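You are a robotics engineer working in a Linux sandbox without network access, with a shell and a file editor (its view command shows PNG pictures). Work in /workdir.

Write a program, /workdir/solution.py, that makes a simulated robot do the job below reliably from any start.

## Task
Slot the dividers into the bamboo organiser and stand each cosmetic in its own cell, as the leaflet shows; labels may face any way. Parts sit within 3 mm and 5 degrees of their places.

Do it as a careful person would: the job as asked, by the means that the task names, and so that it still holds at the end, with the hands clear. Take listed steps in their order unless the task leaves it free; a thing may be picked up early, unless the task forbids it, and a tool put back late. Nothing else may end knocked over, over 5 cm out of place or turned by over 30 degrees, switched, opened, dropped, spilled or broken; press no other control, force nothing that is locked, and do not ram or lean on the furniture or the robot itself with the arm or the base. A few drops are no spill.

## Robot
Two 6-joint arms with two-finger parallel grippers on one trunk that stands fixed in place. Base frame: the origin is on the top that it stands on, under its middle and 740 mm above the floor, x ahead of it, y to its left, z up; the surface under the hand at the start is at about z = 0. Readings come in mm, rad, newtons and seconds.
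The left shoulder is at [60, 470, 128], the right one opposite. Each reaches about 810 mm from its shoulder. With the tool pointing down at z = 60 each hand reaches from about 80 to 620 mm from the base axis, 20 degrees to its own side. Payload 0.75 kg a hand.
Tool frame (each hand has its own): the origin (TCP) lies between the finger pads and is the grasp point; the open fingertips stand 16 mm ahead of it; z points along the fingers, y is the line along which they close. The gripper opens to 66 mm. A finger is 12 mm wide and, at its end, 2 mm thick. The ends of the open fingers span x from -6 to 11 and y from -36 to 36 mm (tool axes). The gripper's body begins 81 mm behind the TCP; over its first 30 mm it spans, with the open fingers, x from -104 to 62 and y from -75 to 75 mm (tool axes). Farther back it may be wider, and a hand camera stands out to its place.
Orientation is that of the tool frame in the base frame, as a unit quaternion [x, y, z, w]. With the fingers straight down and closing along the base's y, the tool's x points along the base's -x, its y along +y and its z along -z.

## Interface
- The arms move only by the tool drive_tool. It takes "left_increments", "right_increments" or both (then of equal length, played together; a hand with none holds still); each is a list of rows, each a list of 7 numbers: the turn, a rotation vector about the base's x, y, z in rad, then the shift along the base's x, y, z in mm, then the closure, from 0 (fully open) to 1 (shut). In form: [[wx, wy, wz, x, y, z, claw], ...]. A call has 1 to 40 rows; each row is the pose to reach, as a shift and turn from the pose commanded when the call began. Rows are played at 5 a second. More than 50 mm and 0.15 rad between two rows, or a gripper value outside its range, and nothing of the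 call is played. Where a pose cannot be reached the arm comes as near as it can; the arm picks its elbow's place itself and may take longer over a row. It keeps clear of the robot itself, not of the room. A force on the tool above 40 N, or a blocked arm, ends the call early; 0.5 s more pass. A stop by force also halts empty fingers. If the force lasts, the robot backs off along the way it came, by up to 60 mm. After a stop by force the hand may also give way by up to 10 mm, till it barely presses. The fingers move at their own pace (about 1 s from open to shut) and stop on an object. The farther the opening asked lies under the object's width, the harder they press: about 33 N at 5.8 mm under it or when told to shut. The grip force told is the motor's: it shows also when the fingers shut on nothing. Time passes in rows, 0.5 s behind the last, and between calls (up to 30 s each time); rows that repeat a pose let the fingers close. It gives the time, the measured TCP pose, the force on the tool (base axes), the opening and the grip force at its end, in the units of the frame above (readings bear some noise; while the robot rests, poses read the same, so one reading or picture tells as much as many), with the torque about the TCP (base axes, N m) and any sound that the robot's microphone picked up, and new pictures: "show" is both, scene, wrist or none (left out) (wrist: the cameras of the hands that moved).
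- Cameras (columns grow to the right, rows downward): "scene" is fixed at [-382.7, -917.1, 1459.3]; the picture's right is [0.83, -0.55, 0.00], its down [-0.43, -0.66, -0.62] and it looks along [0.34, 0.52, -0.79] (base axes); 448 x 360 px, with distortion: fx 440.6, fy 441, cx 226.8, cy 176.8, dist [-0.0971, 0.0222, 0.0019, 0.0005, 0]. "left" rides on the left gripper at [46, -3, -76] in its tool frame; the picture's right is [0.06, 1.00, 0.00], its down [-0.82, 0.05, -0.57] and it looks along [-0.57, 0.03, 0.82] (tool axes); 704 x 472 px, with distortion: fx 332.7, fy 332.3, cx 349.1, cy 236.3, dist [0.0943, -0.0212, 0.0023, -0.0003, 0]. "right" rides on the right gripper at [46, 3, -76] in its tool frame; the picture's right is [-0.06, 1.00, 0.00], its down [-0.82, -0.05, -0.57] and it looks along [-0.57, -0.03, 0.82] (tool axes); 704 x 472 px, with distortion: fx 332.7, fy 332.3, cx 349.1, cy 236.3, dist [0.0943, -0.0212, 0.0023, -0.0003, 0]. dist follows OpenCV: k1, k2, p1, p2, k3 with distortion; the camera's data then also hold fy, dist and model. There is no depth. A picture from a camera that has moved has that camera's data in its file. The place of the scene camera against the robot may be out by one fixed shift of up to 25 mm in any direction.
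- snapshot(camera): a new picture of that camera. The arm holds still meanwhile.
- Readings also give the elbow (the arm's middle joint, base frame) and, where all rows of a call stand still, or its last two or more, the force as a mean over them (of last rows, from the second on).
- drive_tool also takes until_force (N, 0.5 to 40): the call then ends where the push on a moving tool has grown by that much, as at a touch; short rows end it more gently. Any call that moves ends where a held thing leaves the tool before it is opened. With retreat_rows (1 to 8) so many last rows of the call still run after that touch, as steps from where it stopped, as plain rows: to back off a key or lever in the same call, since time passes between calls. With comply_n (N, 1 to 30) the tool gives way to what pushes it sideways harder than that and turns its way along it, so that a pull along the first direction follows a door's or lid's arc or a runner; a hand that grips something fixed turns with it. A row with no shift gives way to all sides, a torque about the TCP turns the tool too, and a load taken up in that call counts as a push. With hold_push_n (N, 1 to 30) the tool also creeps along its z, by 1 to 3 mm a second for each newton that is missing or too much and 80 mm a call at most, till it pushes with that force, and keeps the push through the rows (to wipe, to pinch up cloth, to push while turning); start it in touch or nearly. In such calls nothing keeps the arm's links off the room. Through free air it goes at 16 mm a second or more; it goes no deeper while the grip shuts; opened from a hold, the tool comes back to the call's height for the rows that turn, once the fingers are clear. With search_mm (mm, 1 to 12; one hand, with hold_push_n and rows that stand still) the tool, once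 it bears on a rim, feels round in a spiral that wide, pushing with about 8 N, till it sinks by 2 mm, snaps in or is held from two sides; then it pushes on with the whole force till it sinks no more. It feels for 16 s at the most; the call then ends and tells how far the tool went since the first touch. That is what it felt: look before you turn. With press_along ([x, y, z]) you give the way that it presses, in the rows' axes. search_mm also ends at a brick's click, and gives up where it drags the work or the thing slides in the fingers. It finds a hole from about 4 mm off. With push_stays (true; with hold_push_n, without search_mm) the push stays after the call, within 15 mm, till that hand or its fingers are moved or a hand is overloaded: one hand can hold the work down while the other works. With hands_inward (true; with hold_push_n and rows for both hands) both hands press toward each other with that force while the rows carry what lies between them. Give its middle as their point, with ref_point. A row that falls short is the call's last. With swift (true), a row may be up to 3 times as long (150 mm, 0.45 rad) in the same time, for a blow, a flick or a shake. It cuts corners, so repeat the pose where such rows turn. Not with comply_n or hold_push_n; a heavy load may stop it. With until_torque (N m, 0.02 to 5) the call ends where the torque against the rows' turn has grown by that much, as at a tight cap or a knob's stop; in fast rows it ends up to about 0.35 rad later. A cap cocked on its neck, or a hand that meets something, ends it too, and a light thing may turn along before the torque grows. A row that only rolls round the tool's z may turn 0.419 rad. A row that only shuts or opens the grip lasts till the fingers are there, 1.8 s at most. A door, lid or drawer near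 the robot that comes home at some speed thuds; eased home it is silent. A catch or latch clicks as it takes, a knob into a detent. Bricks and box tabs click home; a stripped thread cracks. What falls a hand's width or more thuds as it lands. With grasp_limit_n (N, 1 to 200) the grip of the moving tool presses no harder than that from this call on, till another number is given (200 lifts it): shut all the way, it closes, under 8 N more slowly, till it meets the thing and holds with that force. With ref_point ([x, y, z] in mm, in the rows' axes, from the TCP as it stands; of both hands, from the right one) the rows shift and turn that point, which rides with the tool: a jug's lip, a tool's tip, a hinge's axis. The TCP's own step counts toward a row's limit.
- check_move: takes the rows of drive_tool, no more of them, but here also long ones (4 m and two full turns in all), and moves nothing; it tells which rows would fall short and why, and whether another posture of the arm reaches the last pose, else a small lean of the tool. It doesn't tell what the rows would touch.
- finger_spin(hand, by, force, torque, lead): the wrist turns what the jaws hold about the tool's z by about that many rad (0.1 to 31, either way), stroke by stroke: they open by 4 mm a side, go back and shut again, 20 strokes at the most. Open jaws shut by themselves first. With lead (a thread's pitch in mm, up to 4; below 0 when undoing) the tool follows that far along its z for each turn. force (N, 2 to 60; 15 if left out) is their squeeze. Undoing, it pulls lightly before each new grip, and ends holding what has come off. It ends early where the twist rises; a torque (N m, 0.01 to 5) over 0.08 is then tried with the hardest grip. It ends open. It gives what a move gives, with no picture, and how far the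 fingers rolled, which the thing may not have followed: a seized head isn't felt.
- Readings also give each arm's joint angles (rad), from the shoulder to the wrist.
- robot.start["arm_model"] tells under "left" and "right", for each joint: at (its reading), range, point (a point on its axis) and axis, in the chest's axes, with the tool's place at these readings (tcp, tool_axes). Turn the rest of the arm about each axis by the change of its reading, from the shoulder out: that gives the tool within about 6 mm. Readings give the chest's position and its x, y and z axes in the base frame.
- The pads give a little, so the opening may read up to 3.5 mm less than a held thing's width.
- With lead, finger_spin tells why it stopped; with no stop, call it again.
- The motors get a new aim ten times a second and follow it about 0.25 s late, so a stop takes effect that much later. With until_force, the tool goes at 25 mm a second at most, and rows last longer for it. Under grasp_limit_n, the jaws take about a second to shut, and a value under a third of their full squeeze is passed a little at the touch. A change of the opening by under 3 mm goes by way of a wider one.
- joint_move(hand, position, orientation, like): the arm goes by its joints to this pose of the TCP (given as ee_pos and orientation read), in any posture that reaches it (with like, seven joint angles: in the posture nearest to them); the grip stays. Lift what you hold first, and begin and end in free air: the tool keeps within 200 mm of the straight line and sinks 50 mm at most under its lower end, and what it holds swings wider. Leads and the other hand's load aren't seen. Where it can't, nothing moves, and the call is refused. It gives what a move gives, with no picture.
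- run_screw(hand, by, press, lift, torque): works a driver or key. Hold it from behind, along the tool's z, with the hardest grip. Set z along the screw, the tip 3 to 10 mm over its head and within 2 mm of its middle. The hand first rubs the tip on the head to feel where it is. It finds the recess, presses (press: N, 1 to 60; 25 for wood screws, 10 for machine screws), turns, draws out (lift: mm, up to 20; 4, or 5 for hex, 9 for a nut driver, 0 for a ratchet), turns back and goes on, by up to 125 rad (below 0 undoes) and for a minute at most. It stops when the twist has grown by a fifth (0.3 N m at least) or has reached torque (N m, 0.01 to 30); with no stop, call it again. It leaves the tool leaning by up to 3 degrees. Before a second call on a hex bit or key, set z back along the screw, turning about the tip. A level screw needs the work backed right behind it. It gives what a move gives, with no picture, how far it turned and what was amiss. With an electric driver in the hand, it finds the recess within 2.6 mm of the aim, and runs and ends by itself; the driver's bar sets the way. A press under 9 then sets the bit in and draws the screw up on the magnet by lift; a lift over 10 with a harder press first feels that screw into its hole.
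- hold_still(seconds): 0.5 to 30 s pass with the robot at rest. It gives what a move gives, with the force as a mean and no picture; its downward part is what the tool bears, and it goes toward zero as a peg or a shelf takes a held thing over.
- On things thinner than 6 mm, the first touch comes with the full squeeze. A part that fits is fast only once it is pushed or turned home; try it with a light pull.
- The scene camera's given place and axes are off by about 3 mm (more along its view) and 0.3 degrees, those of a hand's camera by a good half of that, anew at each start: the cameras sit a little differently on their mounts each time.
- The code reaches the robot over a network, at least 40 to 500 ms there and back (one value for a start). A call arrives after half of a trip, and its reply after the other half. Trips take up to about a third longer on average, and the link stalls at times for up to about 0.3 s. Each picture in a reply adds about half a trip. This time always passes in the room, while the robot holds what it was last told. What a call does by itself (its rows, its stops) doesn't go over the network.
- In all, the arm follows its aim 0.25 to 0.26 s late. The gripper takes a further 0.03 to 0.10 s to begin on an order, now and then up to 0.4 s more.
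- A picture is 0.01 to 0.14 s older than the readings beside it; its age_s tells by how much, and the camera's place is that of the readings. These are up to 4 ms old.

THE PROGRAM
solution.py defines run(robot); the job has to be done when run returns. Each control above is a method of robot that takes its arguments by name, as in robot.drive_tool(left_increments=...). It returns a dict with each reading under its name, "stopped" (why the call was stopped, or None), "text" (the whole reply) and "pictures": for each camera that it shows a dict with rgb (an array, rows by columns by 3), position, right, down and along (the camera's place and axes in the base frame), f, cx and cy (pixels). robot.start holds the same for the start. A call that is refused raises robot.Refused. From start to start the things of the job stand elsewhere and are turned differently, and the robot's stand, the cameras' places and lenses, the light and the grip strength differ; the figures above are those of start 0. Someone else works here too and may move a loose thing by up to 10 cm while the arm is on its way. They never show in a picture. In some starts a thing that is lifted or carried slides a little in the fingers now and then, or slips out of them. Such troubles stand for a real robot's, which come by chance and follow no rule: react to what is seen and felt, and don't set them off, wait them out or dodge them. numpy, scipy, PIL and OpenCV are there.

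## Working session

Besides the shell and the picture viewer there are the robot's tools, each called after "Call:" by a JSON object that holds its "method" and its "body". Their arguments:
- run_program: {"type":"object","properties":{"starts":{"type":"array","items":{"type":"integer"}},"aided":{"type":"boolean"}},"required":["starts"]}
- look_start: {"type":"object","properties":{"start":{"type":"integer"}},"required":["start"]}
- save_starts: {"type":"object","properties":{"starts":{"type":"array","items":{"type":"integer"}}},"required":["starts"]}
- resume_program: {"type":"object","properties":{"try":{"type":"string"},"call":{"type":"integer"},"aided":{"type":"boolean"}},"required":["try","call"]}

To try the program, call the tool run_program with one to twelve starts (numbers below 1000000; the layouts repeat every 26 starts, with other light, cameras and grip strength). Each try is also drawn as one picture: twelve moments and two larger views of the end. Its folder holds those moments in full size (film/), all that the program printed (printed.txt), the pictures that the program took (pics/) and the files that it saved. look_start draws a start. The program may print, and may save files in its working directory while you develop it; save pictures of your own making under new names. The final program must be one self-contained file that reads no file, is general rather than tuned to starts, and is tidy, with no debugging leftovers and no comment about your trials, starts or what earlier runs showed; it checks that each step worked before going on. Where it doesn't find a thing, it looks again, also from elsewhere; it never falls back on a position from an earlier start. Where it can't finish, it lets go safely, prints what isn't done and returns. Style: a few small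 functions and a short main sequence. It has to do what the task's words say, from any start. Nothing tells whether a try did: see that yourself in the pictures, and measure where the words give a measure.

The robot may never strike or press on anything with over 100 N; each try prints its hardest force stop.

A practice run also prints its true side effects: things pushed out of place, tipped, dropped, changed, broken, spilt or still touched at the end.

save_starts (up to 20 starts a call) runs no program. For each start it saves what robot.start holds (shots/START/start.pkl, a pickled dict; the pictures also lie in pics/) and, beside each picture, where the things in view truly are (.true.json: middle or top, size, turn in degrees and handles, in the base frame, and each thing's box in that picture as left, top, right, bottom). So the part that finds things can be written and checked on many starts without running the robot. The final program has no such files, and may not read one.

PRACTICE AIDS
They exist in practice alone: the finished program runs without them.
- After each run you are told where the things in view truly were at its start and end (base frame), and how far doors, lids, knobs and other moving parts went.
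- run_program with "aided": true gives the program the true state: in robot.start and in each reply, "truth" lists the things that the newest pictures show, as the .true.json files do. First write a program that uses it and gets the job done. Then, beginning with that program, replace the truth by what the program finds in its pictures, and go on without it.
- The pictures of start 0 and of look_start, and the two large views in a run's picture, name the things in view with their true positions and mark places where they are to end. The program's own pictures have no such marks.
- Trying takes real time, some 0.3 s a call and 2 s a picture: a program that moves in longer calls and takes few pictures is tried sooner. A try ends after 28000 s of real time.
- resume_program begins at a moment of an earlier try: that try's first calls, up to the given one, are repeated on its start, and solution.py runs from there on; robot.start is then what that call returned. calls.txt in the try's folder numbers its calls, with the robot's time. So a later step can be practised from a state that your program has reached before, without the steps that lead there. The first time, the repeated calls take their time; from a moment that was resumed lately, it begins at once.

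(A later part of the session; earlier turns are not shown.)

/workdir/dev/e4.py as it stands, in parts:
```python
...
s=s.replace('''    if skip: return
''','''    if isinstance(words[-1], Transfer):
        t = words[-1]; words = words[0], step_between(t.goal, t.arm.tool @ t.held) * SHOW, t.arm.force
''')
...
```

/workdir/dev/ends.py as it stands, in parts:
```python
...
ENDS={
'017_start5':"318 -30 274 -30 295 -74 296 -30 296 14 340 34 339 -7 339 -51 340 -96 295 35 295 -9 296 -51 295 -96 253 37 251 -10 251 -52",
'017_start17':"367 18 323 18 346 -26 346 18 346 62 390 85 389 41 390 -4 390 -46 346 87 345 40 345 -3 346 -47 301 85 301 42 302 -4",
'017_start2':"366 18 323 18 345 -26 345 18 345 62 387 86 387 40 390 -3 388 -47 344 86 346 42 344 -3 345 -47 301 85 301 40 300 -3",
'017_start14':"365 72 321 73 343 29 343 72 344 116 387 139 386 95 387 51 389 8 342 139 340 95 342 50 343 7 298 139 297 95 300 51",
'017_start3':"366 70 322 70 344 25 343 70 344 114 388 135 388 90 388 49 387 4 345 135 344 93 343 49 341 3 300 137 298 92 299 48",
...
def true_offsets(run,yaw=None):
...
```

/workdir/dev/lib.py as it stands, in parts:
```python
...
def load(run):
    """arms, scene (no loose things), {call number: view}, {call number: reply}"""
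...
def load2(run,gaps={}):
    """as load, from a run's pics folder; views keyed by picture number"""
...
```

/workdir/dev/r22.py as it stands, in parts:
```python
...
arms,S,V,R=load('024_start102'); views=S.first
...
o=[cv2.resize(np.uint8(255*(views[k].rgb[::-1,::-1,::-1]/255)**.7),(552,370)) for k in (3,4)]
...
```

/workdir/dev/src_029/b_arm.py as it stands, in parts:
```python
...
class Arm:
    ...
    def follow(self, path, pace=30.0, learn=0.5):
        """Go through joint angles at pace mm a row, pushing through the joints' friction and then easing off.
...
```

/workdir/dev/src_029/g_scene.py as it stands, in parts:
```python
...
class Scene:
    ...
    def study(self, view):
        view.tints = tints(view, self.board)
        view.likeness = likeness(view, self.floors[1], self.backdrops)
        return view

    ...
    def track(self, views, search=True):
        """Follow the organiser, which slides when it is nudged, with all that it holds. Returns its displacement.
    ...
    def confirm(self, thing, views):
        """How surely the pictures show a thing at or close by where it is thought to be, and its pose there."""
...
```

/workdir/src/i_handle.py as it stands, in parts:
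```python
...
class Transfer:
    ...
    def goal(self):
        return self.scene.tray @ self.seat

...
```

View /workdir/runs/033_start239/film.png

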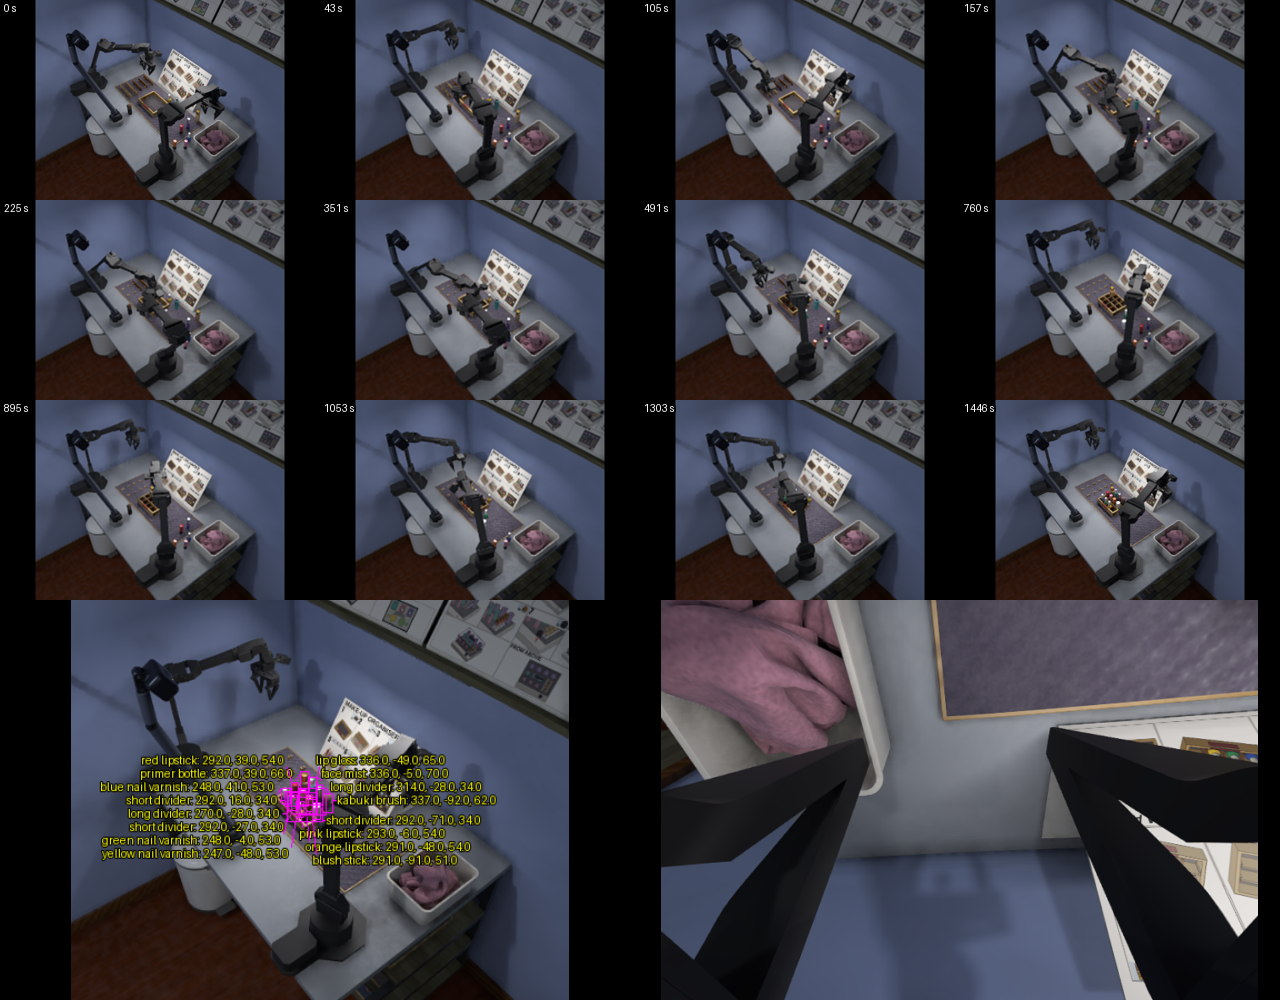

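```bash
cd /workdir/dev && export OMP_NUM_THREADS=1 OPENBLAS_NUM_THREADS=1 && cat > r38.py <<'E'
from lib import *
import ends
E={}
for r in ('026','029','033'):
    for l in open(f'ends{r}.txt'): E[l.split()[0]]=(r,l.split(' ',1)[1])
for n in sys.argv[1:]:
    arms,S,V=load2(E[n][0]+'_start'+n)
    views=[S.study(v) for v in list(V.values())[-16:]]
    for _ in range(2): S.track(views)
    for t in S.things: t.pose=S.goal(t)
    S.loose=S.things[5:]; S.fixtures+=S.things[:5]
    for _ in range(2):
        S.track(views)
        for t in S.loose: S.follow(t,views,.5)
    m=np.array([(inv(S.goal(t))@t.pose)[:2,3] for t in S.loose])
    dv=np.array([(inv(S.goal(t))@S.confirm(t,views)[1])[1,3] for t in S.things[:5]])
    ends.ENDS[n]=E[n][1]; o,c,y=ends.true_offsets(n,np.arctan2(S.tray[1,0],S.tray[0,0]))
    print(n,'measured worst %.1f'%np.hypot(*m.T).max(),'mean',m.mean(0),'true worst %.1f'%np.hypot(*o.T).max(),'mean',o.mean(0),'resid sd',(m-o).std(0),'dividers',dv,'yaw %.2f'%np.degrees(y),flush=True)
    print('  m',m.T[0],'\n   ',m.T[1],'\n  o',o.T[0],'\n   ',o.T[1])
    pickle.dump((m,o,dv),open('/workdir/v/mo%s.pkl'%n,'wb'))
E
time (echo 235 236 237 238 239 240 | xargs -n1 -P2 python r38.py)
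```

```text
235 measured worst 2.0 mean [-0.05  0.32] true worst 3.5 mean [0.24 1.13] resid sd [0.41 0.38] dividers [ 0.04  0.15 -0.83 -1.16 -1.31] yaw 0.65
  m [-0.08 -0.16  0.47  1.04 -0.38 -0.35 -0.2  -0.54 -0.38  0.59 -0.59] 
    [-0.09  1.98  1.96  0.3   0.15 -0.85 -0.02 -0.47 -1.65  0.28  1.94] 
  o [ 0.56  0.08  0.58  1.06  0.56  0.05 -0.44 -0.95  0.54  1.06 -0.41] 
    [ 0.5   2.5   2.49  0.49  1.    0.    1.    0.01 -0.5   1.49  3.5 ]
236 measured worst 2.1 mean [0.42 0.14] true worst 3.8 mean [-0.05  1.57] resid sd [0.52 0.48] dividers [-0.48 -0.46 -1.06 -1.16 -1.72] yaw -1.92
  m [ 1.05  0.18  1.89  0.82  0.64  1.64  0.44 -1.03 -0.31 -0.02 -0.7 ] 
    [-0.93  0.17  1.    1.61 -1.78  0.46 -0.37  0.21 -0.17  0.24  1.14] 
  o [ 0.01 -0.59  1.85  1.32 -0.    0.4  -0.09 -0.65 -1.04 -0.61 -1.17] 
    [ 0.31  2.27  3.32  3.28 -0.16  1.83  0.79  1.74  0.33  1.32  2.28]
237 measured worst 2.0 mean [0.21 0.57] true worst 2.4 mean [-0.18  1.2 ] resid sd [0.33 0.35] dividers [-0.1  -0.1  -0.99 -1.11 -0.71] yaw -0.55
  m [ 1.14  1.95 -0.08  0.32 -0.51  0.02 -0.17 -0.77 -0.38  0.58  0.19] 
    [-0.56  0.29  0.25  0.59  0.91  1.5   0.85 -0.44  0.75  0.89  1.21] 
  o [ 1.16  1.59  0.   -0.57 -0.86 -0.43 -1.   -1.56 -0.85  0.57 -0.01] 
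    [ 0.24  0.24  1.22  1.22  1.79  1.8   1.79 -0.22  1.37  1.38  2.37]
238 measured worst 1.7 mean [0.13 0.13] true worst 2.4 mean [-0.05 -0.54] resid sd [0.48 0.43] dividers [-0.26 -0.24  0.28  0.13  1.06] yaw -0.55
  m [-0.58  0.55  0.02  1.2  -0.08 -0.38  0.02 -0.48  0.01  0.71  0.47] 
    [-0.11 -0.95 -0.17  0.34  0.04 -1.45  0.75  1.2   1.2   1.49 -0.89] 
  o [-0.63  0.81 -0.78  0.65  0.37 -0.19 -0.78 -1.37  0.35  0.77  0.22] 
    [-0.98 -1.97 -0.98 -0.97 -0.39 -2.4  -0.41  0.58  1.18  1.18 -0.82]
239 measured worst 1.7 mean [0.34 0.7 ] true worst 3.0 mean [0.05 1.21] resid sd [0.53 0.5 ] dividers [-0.16 -0.13 -0.5  -0.96 -0.97] yaw 0.44
  m [ 0.87  0.84  0.77  0.87  0.36  0.92 -0.53 -0.24  0.45  0.21 -0.78] 
    [-0.21  0.37  0.49  0.65  0.54 -0.64  1.3   1.4   1.65  1.26  0.84] 
  o [ 1.5   0.17 -0.16  0.51  0.51  1.16 -1.15 -1.48  0.52  0.18 -1.15] 
    [ 0.26  0.27  0.27  1.26  0.6  -0.41  1.61  2.61  2.93  1.93  1.94]
240 measured worst 1.9 mean [-0.32  0.09] true worst 1.7 mean [-0.31  0.02] resid sd [0.32 0.27] dividers [ 0.07  0.05 -0.24 -0.03 -0.14] yaw -0.55
  m [ 0.66  0.76  0.71 -0.94 -1.85 -1.5  -0.33 -0.12  0.07 -0.88 -0.14] 
    [ 0.42  0.    1.09  0.39 -0.15 -0.4  -0.2   0.81 -1.36  0.28  0.14] 
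  o [ 0.56  1.    0.4  -1.16 -1.44 -1.01 -0.59 -0.17  0.57 -1.02 -0.59] 
    [ 0.23 -0.76  1.23  0.21 -0.21 -0.21 -0.21  0.8  -1.62  0.37  0.37]
real	1m58.463s
user	3m36.882s
sys	0m8.640s
```

```bash
cd /workdir && cat src/i_handle.py
```

```text
# ---------------------------------------------------------------- handling

# How a thing may have turned, slid across and slid along in the fingers, the smallest slips first.
SLIPS = sorted((abs(angle) + abs(across) + along, (0.1 * angle, 3.0 * across, 4.0 * along))
               for angle, across, along in product(range(-3, 4), range(-1, 2), range(5)))


def travel(scene, arm, tool, gap=None, load=None):
    """Take the hand up, across and down to a pose; with a gap, the fingers go to it once they are up."""
    balls = hand_balls(gap or arm.gap)
    if load:
        balls = np.vstack([balls, np.c_[carry(inv(arm.tool) @ load.pose, load.shell), np.zeros(len(load.shell))]])
    way = route(scene, arm, arm.joints_for(tool), balls, load)
    if not way:
        raise Trouble(f"the {arm.side} arm has no free way")
    if gap and abs(gap - arm.gap) > 1:
        arm.follow([way.pop(0)], 30, 0)
        arm.closure = 1 - gap / OPENING
    arm.follow(way, 30, 0)


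def parking(arm):
    return stance(390, -370 * arm.sign, 280, 0, 0)


def stand_by(scene, arm, rest):
    """Take an idle hand to a pose, unless it is there."""
    if not arm.is_at(rest):
        travel(scene, arm, rest, OPENING)


class Transfer:
    """One hand taking one thing to the goal of a move, while the other hand watches.

    held is the thing's pose in the tool's frame.
    """

    def __init__(self, scene, thing, move):
        self.scene, self.thing, self.move, self.arm, self.helper = scene, thing, move, move.arm, scene.partner(move.arm)
        self.seat, self.held, self.origin, self.has_it = inv(scene.tray) @ move.goal, inv(move.grip), thing.pose, False

    @property
    def source(self):
        return self.thing.pose @ self.move.spin @ self.move.grip

    @property
    def goal(self):
        return self.scene.tray @ self.seat

    def tool_for(self, offset):
        """Where the tool has to be for the thing to have this offset from its goal, in the goal's axes."""
        return self.goal @ offset @ inv(self.held)

    def above(self, height):
        return shift(z=height) @ self.tool_for(np.eye(4))

    def height(self):
        return self.arm.tool[2, 3] - self.above(0)[2, 3]

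    def holding(self):
        return self.arm.closure == 1 and max(self.move.width - 8, 1.5) < self.arm.gap < self.move.width + 3

    def make_way(self):
        """Park the other hand if it is near the way that this one has to go."""
        arm, helper, ends = self.arm, self.helper, np.array([self.source, self.above(0)])
        low, high = arm.joints_for(ends), arm.joints_for(shift(z=LIFT + 40) @ ends)
        way = np.vstack([low, np.linspace(arm.q, high[0], 12), np.linspace(*high, 12)])
        if room(arm, way, hand_balls(OPENING), [Limb(helper, helper.q)]).min() < 60:
            stand_by(self.scene, helper, parking(helper))

    def approach(self):
        travel(self.scene, self.arm, self.source @ shift(z=-STAND_OFF), self.move.width + 2 * PLAY)

    def verify(self):
        """Look at the thing from close by. In doubt it is searched for, and what that finds is then believed."""
        thing = self.thing
        sureness, pose = self.scene.confirm(thing, [self.scene.look(self.arm)])
        moved = norm((pose - thing.pose)[:3, 3])
        if sureness > 0.7 and moved < 7:
            thing.pose = pose
        elif (sureness < 0.4 or moved > 3) and not thing.doubted:
            thing.doubted = True
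            raise Trouble(f"the {thing.name} is not where it was")

    def grip(self):
        """Close on the thing. To pinch a divider by its edges, the fingertips go down to what it lies on."""
        thing, move, arm = self.thing, self.move, self.arm
        arm.settle(self.source @ shift(z=-STAND_OFF), 2.5, BITE, 8)
        arm.glide(self.source, 8)
        arm.settle(self.source, 1.3, BITE, 2.5)
        if isinstance(thing, Divider) and move.width == thing.height:
            arm.glide(self.source @ shift(z=6.5), 3, 0)
        thing.doubted = False
        arm.set_gap(0)
        note("gripped", thing.name, arm.gap, move.width, step_between(self.source, arm.tool) * SHOW)
        if not self.holding():
            raise Trouble(f"the fingers missed the {thing.name}")
        self.held = stepped(self.held, step_between(self.held, inv(arm.tool) @ thing.pose @ move.spin) * [0, 1, 0, 1, 0, 1])
        self.has_it = True

    def pick_up(self):
        self.make_way()
        self.approach()
        self.verify()
        self.grip()
        self.arm.glide(self.move.lift @ self.arm.tool, 9, 0)

    def carry_to(self, tool):
        self.thing.pose = self.arm.tool @ self.held
        travel(self.scene, self.arm, tool, load=self.thing)
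        self.thing.pose = self.arm.tool @ self.held

    def hand_to(self, taker):
        """Hold the thing out for the other hand, and let go once that has it."""
        self.carry_to(self.above(0))
        taker.approach()
        self.inspect([self.scene.look(arm) for arm in self.scene.arms])
        taker.grip()
        self.let_go()
        stand_by(self.scene, self.arm, parking(self.arm))

    def look(self):
        """Pictures from both hands, matched on the organiser. A hand sees its own divider edge-on, which misleads."""
        side, own = self.scene.look(self.helper), self.scene.look(self.arm)
        self.scene.track([side])
        side.camera = self.scene.track([own], search=False) @ side.camera
        return [side] if isinstance(self.thing, Divider) else [side, own]

    def inspect(self, views=None):
        """See how the thing sits in the fingers, in which it may have slid or turned. Returns how sure that is."""
        thing, found = self.thing, []
        thing.pose, views, bite = self.arm.tool @ self.held, views or self.look(), self.arm.tool @ BITE
        for slip, (angle, across, along) in SLIPS:
            thing.pose = bite @ shift(across, 0, along) @ turn("y", angle) @ inv(BITE) @ self.held
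            share = refit(thing, views, self.scene.others(thing), (0.005, 0.06, 0.005, 2, 0.3, 2), (9, 6, 4, 3, 2), bite)
            found.append((share - 0.06 * (slip > 0) - 0.005 * slip, thing.pose))
            if max(one[0] for one in found) > 0.7 - 0.02 * slip:
                break
        share, pose = max(found, key=lambda one: one[0])
        note("in hand", thing.name, share, found[0][0], len(found), step_between(np.eye(4), inv(bite) @ pose @ inv(self.held) @ BITE) * SHOW, self.arm.gap)
        if share > 0.25:
            self.held = inv(self.arm.tool) @ pose
        thing.pose = self.arm.tool @ self.held
        note("watched", self)
        return share

    def stand_down(self):
        """Let a cosmetic down on its goal. Returns whether it got there."""
        stages = [(44, 1.5, 3), (27, 2.5, 5)] * self.scene.contains(self.goal) + [(2.2, 0.8, 1.6)]
        for height, within, depth in stages:
            self.arm.glide(self.above(height), 6)
            note("down", self)
            if self.height() > height + 7:
                return False
            self.arm.settle(self.above(height), within, self.held, depth)
        note("settled", self)
        return self.height() < 6

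    def slot_in(self, count):
        """Dip one end of a divider into its groove, push it to the wall, level it and press it home. Returns whether it went."""
        arm, thing = self.arm, self.thing
        along, height, dip = np.array([(-1.8, 43, 7.5), (-1.4, 36.5, 7.5), (1.8, 35, 7.5), (2.4, 28, 0), (2.4, 24, 0)]).T
        ways = [self.tool_for(shift(side * along, 0, height) @ turn("y", side * dip / thing.half[0])) for side in (-1, 1)]
        ways.sort(key=lambda tools: -slack(arm.joints_for(tools)).min())
        over, dipped, pushed, level, entered = ways[count // 2 % 2 if slack(arm.joints_for(ways[1])).min() > 0.03 else 0]
        arm.glide(over, 7)
        arm.settle(over, 0.7, self.held, 1.3)
        note("over", self)
        arm.glide(dipped, 3, 0)
        note("dipped", self)
        for tool in pushed, level:
            arm.glide(tool, 3, 0)
            note("glided", self)
            arm.settle(tool, 0.9, self.held, 6)
            note("pushed", self)
        arm.glide(entered, 3, 0)
        note("entered", self)
        self.inspect()
        if carry(thing.pose, thing.shell[[0, -3]])[:, 2].max() > RIM - 1.5:
            return False
        return self.press_home()

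    def press_home(self):
        """Press a divider down, trying a little to either side while it catches on the slots. Returns whether it went."""
        for across in 0, 1.2, -1.2, 2.4, -2.4:
            over, through = self.tool_for(shift(0, across, [20, 9]))
            self.arm.glide(over, 3, 0)
            self.arm.settle(over, 0.8, self.held, 4)
            note("trimmed", self)
            self.arm.glide(through, 3, 0)
            note("swayed", self)
            if self.height() < 12.5:
                self.arm.glide(self.above(-5), 3, 0)
                break
        note("home", self)
        return self.height() < 5

    def let_go(self):
        self.has_it = False
        back_out(self.arm, self.move.width + PLAY + 2)

    def put_in_place(self):
        """Bring the thing to its goal, let go, draw back and see where it has stayed."""
        scene, thing = self.scene, self.thing
        self.carry_to(self.above(LIFT))
        stand_by(scene, self.helper, vantage(scene, self.helper, thing, self.goal))
        for count in range(8):
            if not self.holding():
                raise Trouble(f"the {thing.name} has slipped out")
            if self.inspect() < 0.35 and count:
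                raise Trouble(f"the {thing.name} has been pushed askew in the fingers")
            if self.slot_in(count) if isinstance(thing, Divider) else self.stand_down():
                break
            note("BLOCKED")
            self.arm.glide(shift(z=LIFT - self.height()) @ self.arm.tool, 7, 0)
        else:
            raise Trouble(f"the {thing.name} does not go in")
        thing.pose = self.goal
        self.let_go()
        if not scene.follow(thing, self.look(), 0.5):
            raise Trouble(f"the {thing.name} has not stayed where it was put")
        note("PLACED", thing.name, step_between(self.goal, thing.pose) * SHOW)

    def set_down(self):
        """Leave the thing on a free spot, turned as for its goal or as it was found."""
        scene, arm, thing, grip, lift = self.scene, self.arm, self.thing, inv(self.held), shift(z=LIFT)
        for spot, pose in product(free_spots(scene, thing, self.origin), (self.goal, self.origin)):
            points = np.vstack([carry(pose, thing.shell), carry(pose @ grip, [(0, 0, 17)])])
            pose = spot @ shift(*-points.mean(0)[:2], 2 - points[:, 2].min()) @ pose
            (spin,), (score,) = rate(scene, arm, thing, shift(z=6) @ pose, grip[None], self.move.width + PLAY + 2, lift)
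            if score > 0 and self.holding() and attempt(self.carry_to, lift @ pose @ spin @ grip):
                arm.glide(pose @ spin @ grip, 6)
                thing.pose = pose
                return self.let_go()

    def give_up(self):
        """After trouble, set the thing down safely; if it has fallen it counts as missing."""
        if self.holding():
            self.scene.mishaps.append(self.above(0))
            attempt(self.set_down)
        if self.has_it:
            self.thing.pose = self.arm.tool @ self.held
            self.scene.loose.remove(self.thing)


def carry_out(scene, thing, move):
    """Make a move, after those that lead up to it."""
    legs = [Transfer(scene, thing, move)]
    while legs[0].move.before:
        legs.insert(0, Transfer(scene, thing, legs[0].move.before))
    note("MOVE", thing.name, [(leg.arm.side, int(leg.move.width)) for leg in legs], float(move.score), thing.pose[:3, 3], move.goal[:3, 3], np.degrees(leaning(np.array([thing.pose, legs[0].source @ DOWN, move.goal @ move.grip @ DOWN]))))
    scene.mishaps.append(legs[0].source)
    try:
        legs[0].pick_up()
        scene.mishaps.pop()
        for giver, taker in zip(legs, legs[1:]):
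            giver.hand_to(taker)
        legs[-1].put_in_place()
        scene.mishaps.clear()
    finally:
        for leg in legs:
            if leg.has_it:
                leg.give_up()


def back_out(arm, gap):
    arm.set_gap(gap)
    arm.glide(arm.tool @ shift(z=-STAND_OFF), 9, 0)


def withdraw(scene, arm):
    """Open a hand and park it, backing it out first if it is shut or hemmed in."""
    if arm.closure == 1 or not attempt(stand_by, scene, arm, parking(arm)):
        attempt(back_out, arm, arm.gap + PLAY + 2)
        stand_by(scene, arm, parking(arm))
```

```bash
cd /workdir/dev && cat > r39.py <<'E'
import numpy as np,pickle,os
np.set_printoptions(precision=2,suppress=True,linewidth=200)
E={}
for r in ('026','029','033'):
    for l in open(f'ends{r}.txt'): E[l.split()[0]]=np.array(l.split()[1:],float).reshape(-1,2)
rows=[];R=[]
for n,a in E.items():
    f=f'/workdir/v/mo{n}.pkl'
    if not os.path.exists(f): continue
    m,o,*dv=pickle.load(open(f,'rb')); d=a[:5]; c=d.mean(0)
    own=np.array([d[2:,0].mean(),d[:2,1].mean()]); lat=np.array([d[:2,0].mean(),d[2:,1].mean()])
    cam=c+(o-m).mean(0)
    rows.append([*(cam-own),*(lat-own)]); R.append(m-o-(m-o).mean(0))
    t=o+c-own
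    print(n,'camera centre - lengthwise centre',cam-own,'lateral - lengthwise',lat-own,'worst vs lengthwise %.1f'%np.hypot(*t.T).max(),'measured %.1f'%np.hypot(*m.T).max())
rows=np.array(rows); print(rows.mean(0),rows.std(0)); R=np.array(R); print(R.mean(0).T, R.std(0).T,sep='\n')
E
python r39.py; cat ../src/c_vision.py; cat ../src/e_things.py
```

```text
211 camera centre - lengthwise centre [-0.19  0.65] lateral - lengthwise [ 0.33 -0.67] worst vs lengthwise 2.2 measured 1.8
212 camera centre - lengthwise centre [-0.53  0.58] lateral - lengthwise [-0.5 -1. ] worst vs lengthwise 2.8 measured 1.8
213 camera centre - lengthwise centre [0.22 0.59] lateral - lengthwise [0. 0.] worst vs lengthwise 3.0 measured 2.0
214 camera centre - lengthwise centre [ 0.23 -0.04] lateral - lengthwise [ 0.33 -0.67] worst vs lengthwise 2.1 measured 2.1
215 camera centre - lengthwise centre [0.18 0.5 ] lateral - lengthwise [ 0.17 -0.5 ] worst vs lengthwise 2.3 measured 1.9
216 camera centre - lengthwise centre [-0.23  0.31] lateral - lengthwise [0.33 0.17] worst vs lengthwise 1.9 measured 2.0
217 camera centre - lengthwise centre [-0.7   0.31] lateral - lengthwise [-0.33 -0.5 ] worst vs lengthwise 2.8 measured 2.0
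218 camera centre - lengthwise centre [-0.67 -0.14] lateral - lengthwise [0.   0.67] worst vs lengthwise 1.5 measured 1.2
219 camera centre - lengthwise centre [ 0.2  -0.34] lateral - lengthwise [ 0.   -0.17] worst vs lengthwise 1.9 measured 1.5
220 camera centre - lengthwise centre [0.6 0.4] lateral - lengthwise [ 0.67 -0.17] worst vs lengthwise 1.9 measured 1.6
221 camera centre - lengthwise centre [-0.72  0.77] lateral - lengthwise [-0.67  0.  ] worst vs lengthwise 1.9 measured 1.9
222 camera centre - lengthwise centre [-0.61 -0.27] lateral - lengthwise [-0.33  0.  ] worst vs lengthwise 1.8 measured 1.6
223 camera centre - lengthwise centre [-0.28  0.46] lateral - lengthwise [-0.33 -0.33] worst vs lengthwise 1.8 measured 1.2
224 camera centre - lengthwise centre [-0.06  0.78] lateral - lengthwise [0.33 0.  ] worst vs lengthwise 2.4 measured 1.9
225 camera centre - lengthwise centre [0.19 0.09] lateral - lengthwise [ 0.17 -0.17] worst vs lengthwise 1.8 measured 1.5
226 camera centre - lengthwise centre [0.16 0.69] lateral - lengthwise [ 0.67 -0.67] worst vs lengthwise 2.4 measured 2.0
227 camera centre - lengthwise centre [-0.72  0.4 ] lateral - lengthwise [-0.67 -1.  ] worst vs lengthwise 2.8 measured 1.8
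228 camera centre - lengthwise centre [0.02 0.33] lateral - lengthwise [ 0.33 -0.67] worst vs lengthwise 1.8 measured 1.7
229 camera centre - lengthwise centre [-0.05  1.01] lateral - lengthwise [0.33 0.17] worst vs lengthwise 2.5 measured 2.0
230 camera centre - lengthwise centre [0.22 0.8 ] lateral - lengthwise [0.67 0.  ] worst vs lengthwise 2.5 measured 1.5
231 camera centre - lengthwise centre [-0.15  0.74] lateral - lengthwise [-0.33 -1.  ] worst vs lengthwise 2.5 measured 2.2
232 camera centre - lengthwise centre [-0.01  0.5 ] lateral - lengthwise [ 0.33 -0.33] worst vs lengthwise 2.4 measured 2.0
233 camera centre - lengthwise centre [-0.63  0.17] lateral - lengthwise [0. 0.] worst vs lengthwise 2.1 measured 1.3
234 camera centre - lengthwise centre [0.28 0.61] lateral - lengthwise [-0.33 -0.5 ] worst vs lengthwise 2.1 measured 2.2
235 camera centre - lengthwise centre [0.16 0.81] lateral - lengthwise [-0.33  0.  ] worst vs lengthwise 3.5 measured 2.0
236 camera centre - lengthwise centre [-0.34  1.13] lateral - lengthwise [ 0.33 -0.5 ] worst vs lengthwise 3.6 measured 2.1
237 camera centre - lengthwise centre [-0.52  0.33] lateral - lengthwise [-0.33 -0.5 ] worst vs lengthwise 2.1 measured 2.0
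238 camera centre - lengthwise centre [-0.19 -0.78] lateral - lengthwise [ 0.   -0.17] worst vs lengthwise 2.5 measured 1.7
239 camera centre - lengthwise centre [-0.29  0.91] lateral - lengthwise [0.   0.67] worst vs lengthwise 3.4 measured 1.7
240 camera centre - lengthwise centre [ 0.15 -0.38] lateral - lengthwise [ 0.33 -0.5 ] worst vs lengthwise 2.0 measured 1.9
[-0.14  0.4   0.04 -0.28] [0.36 0.44 0.38 0.42]
[[ 0.    0.01 -0.06 -0.03 -0.05  0.09  0.16  0.07 -0.13 -0.12  0.06]
 [ 0.1   0.08 -0.18 -0.01  0.13  0.04  0.07 -0.01 -0.07 -0.02 -0.12]]
[[0.41 0.29 0.39 0.48 0.44 0.34 0.35 0.49 0.46 0.28 0.32]
 [0.29 0.38 0.42 0.41 0.28 0.27 0.28 0.35 0.46 0.35 0.39]]
# ---------------------------------------------------------------- pictures

# A finger as its camera sees it, in the tool's frame with y counted from the pad.
FINGER = np.array([(-25.7, 6.8, -50.5), (-1.2, 0, 16.6), (9.1, 0, 16.8), (12.3, 11.1, -2.8),
                   (15.5, 22, -22), (32.5, 60, -53.5), (0, 60, -90), (-33, 9, -70)])


def camera_pose(picture):
    pose = shift(*picture["position"])
    pose[:3, :3] = Rotation.from_matrix(np.transpose([picture[axis] for axis in ("right", "down", "along")])).as_matrix()
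    return pose


class View:
    """A picture from a hand's camera, with the arm's state when it was taken."""

    def __init__(self, arm, picture):
        self.arm, self.q, self.gap = arm, arm.q, arm.gap
        self.mount = inv(arm.as_read(arm.q)) @ camera_pose(picture)
        self.rgb, self.dist = np.asarray(picture["rgb"], np.float32), picture["dist"]
        self.focus, self.centre = np.array([picture["f"], picture["fy"]]), np.array([picture["cx"], picture["cy"]])
        self.align()

    def align(self):
        """Place the camera, and mask the fingers, by what is known of the arm."""
        self.camera, self.tool = self.camera_for(self.arm.error), self.arm.tool_at(self.q)
        self.free = np.ones(self.rgb.shape[:2], np.uint8)
        for finger in self.fingers():
            rim = np.linspace(finger, np.roll(finger, -1, 0), 8, axis=1).reshape(-1, 3)
            cv2.fillPoly(self.free, [self.project(carry(self.tool, rim)).astype(np.int32)], 0)
        self.free = cv2.erode(self.free, np.ones((9, 9)), borderType=cv2.BORDER_CONSTANT, borderValue=0)

    def fingers(self):
        return [(FINGER + (0, self.gap / 2, 0)) * (1, side, 1) for side in (-1, 1)]

    def camera_for(self, error):
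        return self.arm.links(self.q, error)[2] @ self.mount @ twist(error[..., 18:])

    def pixels(self, points):
        """Project points of the camera's frame; those far outside its view land far outside the picture."""
        depth = np.maximum(points[..., 2], 0.6 * np.hypot(points[..., 0], points[..., 1]) + 1e-3)
        x, y = points[..., 0] / depth, points[..., 1] / depth
        (k1, k2, p1, p2), r = self.dist[:4], x * x + y * y
        gain = 1 + k1 * r + k2 * r * r + 2 * (p1 * y + p2 * x)
        return np.stack([x * gain + p2 * r, y * gain + p1 * r], -1) * self.focus + self.centre

    def project(self, points):
        return self.pixels(carry(inv(self.camera), points))

    def shows(self, points):
        """Which points of the camera's frame are in the picture and clear of the fingers."""
        return sample(self.free, self.pixels(points)) > 0

    def covers(self, place):
        """Whether the picture shows anything close above a place."""
        return self.shows(carry(inv(self.camera), place + np.mgrid[-20:21:40, -20:21:40, 0:61:30].reshape(3, -1).T)).any()


def sample(image, pixels):
    """Interpolated values of an image at any array of pixels; zero outside it."""
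    count = pixels.size // 2
    grid = np.zeros((count // 1024 + 1, 1024, 2), np.float32)
    grid.reshape(-1, 2)[:count] = pixels.reshape(-1, 2)
    values = cv2.remap(image, grid, None, cv2.INTER_LINEAR)
    return values.reshape(-1, *image.shape[2:])[:count].reshape(pixels.shape[:-1] + image.shape[2:])


# ---------------------------------------------------------------- fitting outlines
# An outline is a list of marks; a mark is three points: on the edge, a little along it, a little inside.

def edge(start, end, inward, step=5.0):
    start, end = np.array(start, float), np.array(end, float)
    count = int(norm(end - start) / step) + 1
    points = start + (end - start) * ((np.arange(count) + 0.5) / count)[:, None]
    return np.stack([points, points + 0.1 * unit(end - start), points + 0.1 * np.array(inward)], 1)


def rectangle(half_x, half_y, z, sense=1, step=5.0):
    return np.vstack([edge((k * half_x, -half_y, z), (k * half_x, half_y, z), (-k * sense, 0, 0), step) for k in (-1, 1)]
                     + [edge((-half_x, k * half_y, z), (half_x, k * half_y, z), (0, -k * sense, 0), step) for k in (-1, 1)])


def placed(pose, outline):
    return carry(pose, outline.reshape(-1, 3)).reshape(pose.shape[:-2] + outline.shape)


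def woodiness(colours):
    return colours @ np.array([1.0, 0.0, -0.5], np.float32)


def any_change(colours):
    return norm(colours, axis=-1) * 0.7


def find_edges(view, marks, reach, contrast):
    """For each mark: its normal, how far along that the nearest edge lies, how strong this is, and the mark's relative length."""
    at, ahead, inside = np.moveaxis(view.pixels(marks), 1, 0)
    along, length = unit(ahead - at), norm(ahead - at, axis=1)
    normal = along[:, ::-1] * [-1, 1]
    normal *= np.sign(((inside - at) * normal).sum(1))[:, None]
    steps = np.arange(-reach - 1, reach + 1.1, 0.5)
    strip = at[:, None, None] + steps[:, None, None] * normal[:, None, None] + np.arange(-2, 3)[:, None] * along[:, None, None]
    profile = sample(view.rgb, strip).mean(2)
    rise, steps = contrast(profile[:, 4:] - profile[:, :-4]), steps[2:-2]
    peak = np.argmax(rise * np.exp(-0.5 * (steps / reach) ** 2), 1)
    inner = np.clip(peak, 1, len(steps) - 2)
    before, top, after = (rise[np.arange(len(at)), inner + k] for k in (-1, 0, 1))
    miss = steps[inner] + 0.25 * np.clip((before - after) / np.minimum(before - 2 * top + after, -1e-6), -2, 2)
    return normal, miss, np.clip((top - 5) / 20, 0, 1) * (peak == inner), length * len(length) / (length.sum() + 1e-9)


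def fit_edges(sights, prior, spread, reaches, contrast, start=None):
    """Fit parameters to the edges in pictures, looking ever nearer. Returns them and the share of edges met.

    A sight is (view, outline, used, shows): outline maps stacks of the used parameters to marks in the
    camera's frame, and shows tells which of their points can be seen.
    """
    spread = np.asarray(spread, float)
    state = np.zeros(len(prior)) if start is None else (start - prior) / spread
    for reach in reaches:
        parts = []
        for view, outline, used, shows in sights:
            marks = outline((prior + state * spread)[used] + np.eye(len(used) + 1, len(used), -1) * 1e-3 * spread[used])
            marks = marks[:, shows(marks[0, :, 0])]
            normal, *found = find_edges(view, marks[0], reach, contrast)
            at, slope = view.pixels(marks[:, :, 0]), np.zeros((len(normal), len(prior)))
            slope[:, used] = ((at[1:] - at[0]) * normal).sum(-1).T * 1e3
            parts.append((slope, *found))
        slope, miss, strength, length = map(np.concatenate, zip(*parts))
        step, noise = np.zeros(len(prior)), 0.25 * reach + 0.3
        for width in (2, 1.4, 1, 1):
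            trust = strength * length / (1 + ((miss - slope @ step) / (width * noise)) ** 2) ** 2 / noise ** 2
            firmness = slope.T @ (slope * trust[:, None]) + np.eye(len(prior))
            step = np.linalg.solve(firmness, slope.T @ (trust * miss) - state)
        state = state + step
    met = length * (strength > 0.15) * (np.abs(miss - slope @ step) < 1.2)
    shares = [part.sum() / (len(part) + 5) for part in np.split(met, np.cumsum([len(part[0]) for part in parts])[:-1])]
    return prior + state * spread, np.mean(shares)
# ---------------------------------------------------------------- things

def lipstick(colour):
    return [(1, 25.4, 10.6, 10.7, "black"), (29.2, 75.6, 10.8, 10.8, colour)], (58, 48, 38)


def varnish(colour):
    return [(1.3, 29.8, 13.9, 14.3, colour), (29.8, 38.5, 14.3, 9.1, colour), (38.5, 73.6, 9.1, 7.9, "white")], (56, 49, 16)


# In the leaflet's order: rows from the back, each from the left. Each has sections (two heights, the radii
# there and a colour) and the heights at which to grip it, the best first.
COSMETICS = {
    "primer": ([(1.1, 66.3, 15.8, 15.8, "beige"), (69.7, 99.8, 12.6, 12.4, "gold")], (82, 50, 91)),
    "face mist": ([(1.5, 78.7, 14.8, 14.8, "teal"), (83.6, 107.7, 10.3, 9.8, "silver")], (93, 62, 100)),
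    "lip gloss": ([(1, 56.5, 10.6, 10.7, "purple"), (56.6, 97.7, 11, 10.6, "silver")], (80, 68, 45, 90)),
    "kabuki brush": ([(1.2, 54, 14.4, 14.7, "black"), (56, 77.8, 13.6, 17.2, "brown"), (77.8, 88.7, 17.2, 10.7, "brown")], (49, 40, 72)),
    "red lipstick": lipstick("red"), "pink lipstick": lipstick("pink"), "orange lipstick": lipstick("orange"),
    "blush stick": ([(1, 24.5, 14.4, 14.4, "white"), (27.8, 69.6, 14.4, 14.4, "white")], (52, 43, 35)),
    "blue nail varnish": varnish("blue"), "green nail varnish": varnish("green"), "yellow nail varnish": varnish("yellow")}


class Block:
    """A box-shaped thing; its pose is that of the middle of its underside."""

    def __init__(self, name, pose, size, marks=None):
        self.name, self.pose, self.half, self.height, self.marks = name, pose, np.array(size) / 2, size[2], marks

    def distance(self, points):
        beyond = np.abs(carry(inv(self.pose), points) - (0, 0, self.half[2])) - self.half
        return norm(np.maximum(beyond, 0), axis=-1) + np.minimum(beyond.max(-1), 0)

    def outline(self, pose):
        return placed(pose, self.marks)


class Divider(Block):
    """A divider that runs along its x axis. The long ones are slotted from above, the short ones from below."""

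    spins, doubted, tries = turn("z", np.array([0, np.pi])), False, 0

    def __init__(self, kind, pose):
        length, slots, mouth, holds = (171, (-44, 0, 44), 36, (22, -22)) if kind == "long" else (127, (-22, 22), 0, (0, 42, -42))
        marks = [rectangle(length / 2, 2, z, step=4) for z in (0, 36)]
        marks = [part[np.abs(part[:, 0, :1] - slots).min(1) > 5] for part in marks]
        marks += [edge((x, -1, 36), (x, 1, 36), (-x, 0, 0), 0.7) for x in (-length / 2, length / 2)]
        for x, k in product(slots, (-1, 1)):
            marks += [edge((x + 4.4 * k, -1, mouth), (x + 4.4 * k, 1, mouth), (k, 0, 0), 1.5)]
            marks += [edge((x + 2.4 * k, y, 18), (x + 2.4 * k, y, mouth), (k, 0, 0), 4)[:-1] for y in (-2, 2)]
        marks += [edge((x, y, 0), (x, y, 36), (-x, 0, 0), 3) for x in (-length / 2, length / 2) for y in (-2, 2)]
        super().__init__(kind + " divider", pose, (length, 4, 36), np.vstack(marks))
        self.hue, self.holds = 72 if kind == "long" else 32, [(shift(x, 0, 19), 4, 2.0 * (abs(x) > 30)) for x in holds]
        self.holds += [(shift(x, 0, 18) @ turn("x", deg(side)) @ shift(z=9), 36, 0)
                       for x in holds + (65, -65) * (kind == "long") for side in (-90, 90)]
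        self.slots = np.array([(x, 0, abs(mouth - z)) for x in slots for z in (3, 8, 13)])
        self.shell = np.mgrid[-1:1:21j, 0:1, 0:2:3j].reshape(3, -1).T * self.half


class Round:
    """A thing turned about its z axis; its pose is that of the middle of its foot."""

    def __init__(self, name, pose, sections):
        self.name, self.pose, self.sections = name, pose, sections
        self.profile = np.vstack([((low, lower), (high, upper)) for low, high, lower, upper, _ in sections]).T
        self.height, self.radius = self.profile.max(1)

    def distance(self, points):
        x, y, z = np.moveaxis(carry(inv(self.pose), points), -1, 0)
        off_axis, nearest = np.hypot(x, y), np.inf
        for low, high, lower, upper, _ in self.sections:
            out, past = off_axis - np.interp(z, (low, high), (lower, upper)), np.maximum(low - z, z - high)
            nearest = np.minimum(nearest, np.hypot(np.maximum(out, 0), np.maximum(past, 0)) + np.minimum(np.maximum(out, past), 0))
        return nearest


class Cosmetic(Round):
    """A bottle, stick or brush; badge spans the colour that it is known by."""

    spins, doubted, tries = turn("z", deg(np.arange(0, 360, 15.0))), False, 0

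    def __init__(self, name):
        super().__init__(name, None, COSMETICS[name][0])
        self.holds = [self.hold(z) for z in COSMETICS[name][1]]
        self.badge, z = self.sections[name.endswith("lipstick")][:2], np.linspace(0, self.height, 9)
        self.shell = around(deg(np.arange(0, 360, 45))[:, None], np.interp(z, *self.profile), z, 0, 0, 1)[:, :, 0].reshape(-1, 3)

    def hold(self, z):
        """A place to grip, the width that the fingers have to pass, and how much less the place is liked. A bulge swivels."""
        radii = np.interp(np.arange(z - 7, self.height), *self.profile)
        return shift(z=z), 2 * radii.max(), (self.height - z - 17) / 8 + 5 * (z > self.height - 12) + 16 * (np.ptp(radii[:18]) > 2)

    def outline(self, pose):
        """Marks on the flanks and rings for a stack of poses in the camera's frame."""
        eye, marks = inv(pose)[:, :3, 3], []
        facing, away = np.arctan2(eye[:, 1:2], eye[:, :1]), np.hypot(eye[:, 1:2], eye[:, :1])
        for low, high, lower, upper, _ in self.sections:
            slope, z = (upper - lower) / (high - low), np.arange(low + 3, high - 1, 4.0)
            flank = np.arccos(np.clip((lower + slope * (eye[:, 2:] - low)) / away, -1, 1))
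            marks += [around(facing + side * flank, lower + slope * (z - low), z, 0, slope, 1) for side in (-1, 1)]
            ring = facing + np.linspace(-np.pi, np.pi, 16, endpoint=False)
            marks += [around(ring, radius, level, 1 / radius, 0, 0) for radius, level in ((lower, low), (upper, high))]
        marks = np.concatenate(marks, 1)
        return carry(pose, marks.reshape(len(pose), -1, 3)).reshape(marks.shape)


def around(angle, radius, z, *along):
    """Marks at cylinder coordinates, on edges that run along the given change of those."""
    steps = 0.1 * np.array([(0, 0, 0), along, (0, -1, 0)])
    angle, radius, z = (value[..., None] + step for value, step in zip(np.broadcast_arrays(angle, radius, z), steps.T))
    return np.stack([radius * np.cos(angle), radius * np.sin(angle), z], -1)


def clearance(things, points):
    return np.min([thing.distance(points) for thing in things] + [np.full(points.shape[:-1], 999.0)], 0)


def unhidden(eye, points, things):
    rays = points[:, None] + unit(eye - points)[:, None] * np.geomspace(2.5, 170, 20)[:, None]
    return clearance(things, rays).min(1) > -0.3


def in_sight(view, points, things):
    return view.shows(carry(inv(view.camera), points)) & unhidden(view.camera[:3, 3], points, things)


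def refit(thing, views, others, spread, reaches=(4, 3, 2, 2), frame=None):
    """Fit a thing's pose to its edges, turning it about frame. Returns the share of them that the pictures show."""
    frame = shift(*(thing.pose @ shift(z=thing.height / 2))[:3, 3]) if frame is None else frame
    seat = inv(frame) @ thing.pose

    def sight(view):
        marks = thing.outline((inv(view.camera) @ thing.pose)[None])[0]
        seen = in_sight(view, carry(view.camera, marks[:, 0]), [thing, *others])
        return view, lambda p: thing.outline(inv(view.camera) @ frame @ twist(p) @ seat), np.arange(6), lambda _: seen

    sights = [one for one in map(sight, views) if one[3](None).sum() > 10]
    if not sights:
        return 0.0
    step, share = fit_edges(sights, np.zeros(6), np.array(spread) + 1e-6, reaches, any_change)
    thing.pose = frame @ twist(step) @ seat
    return share
```

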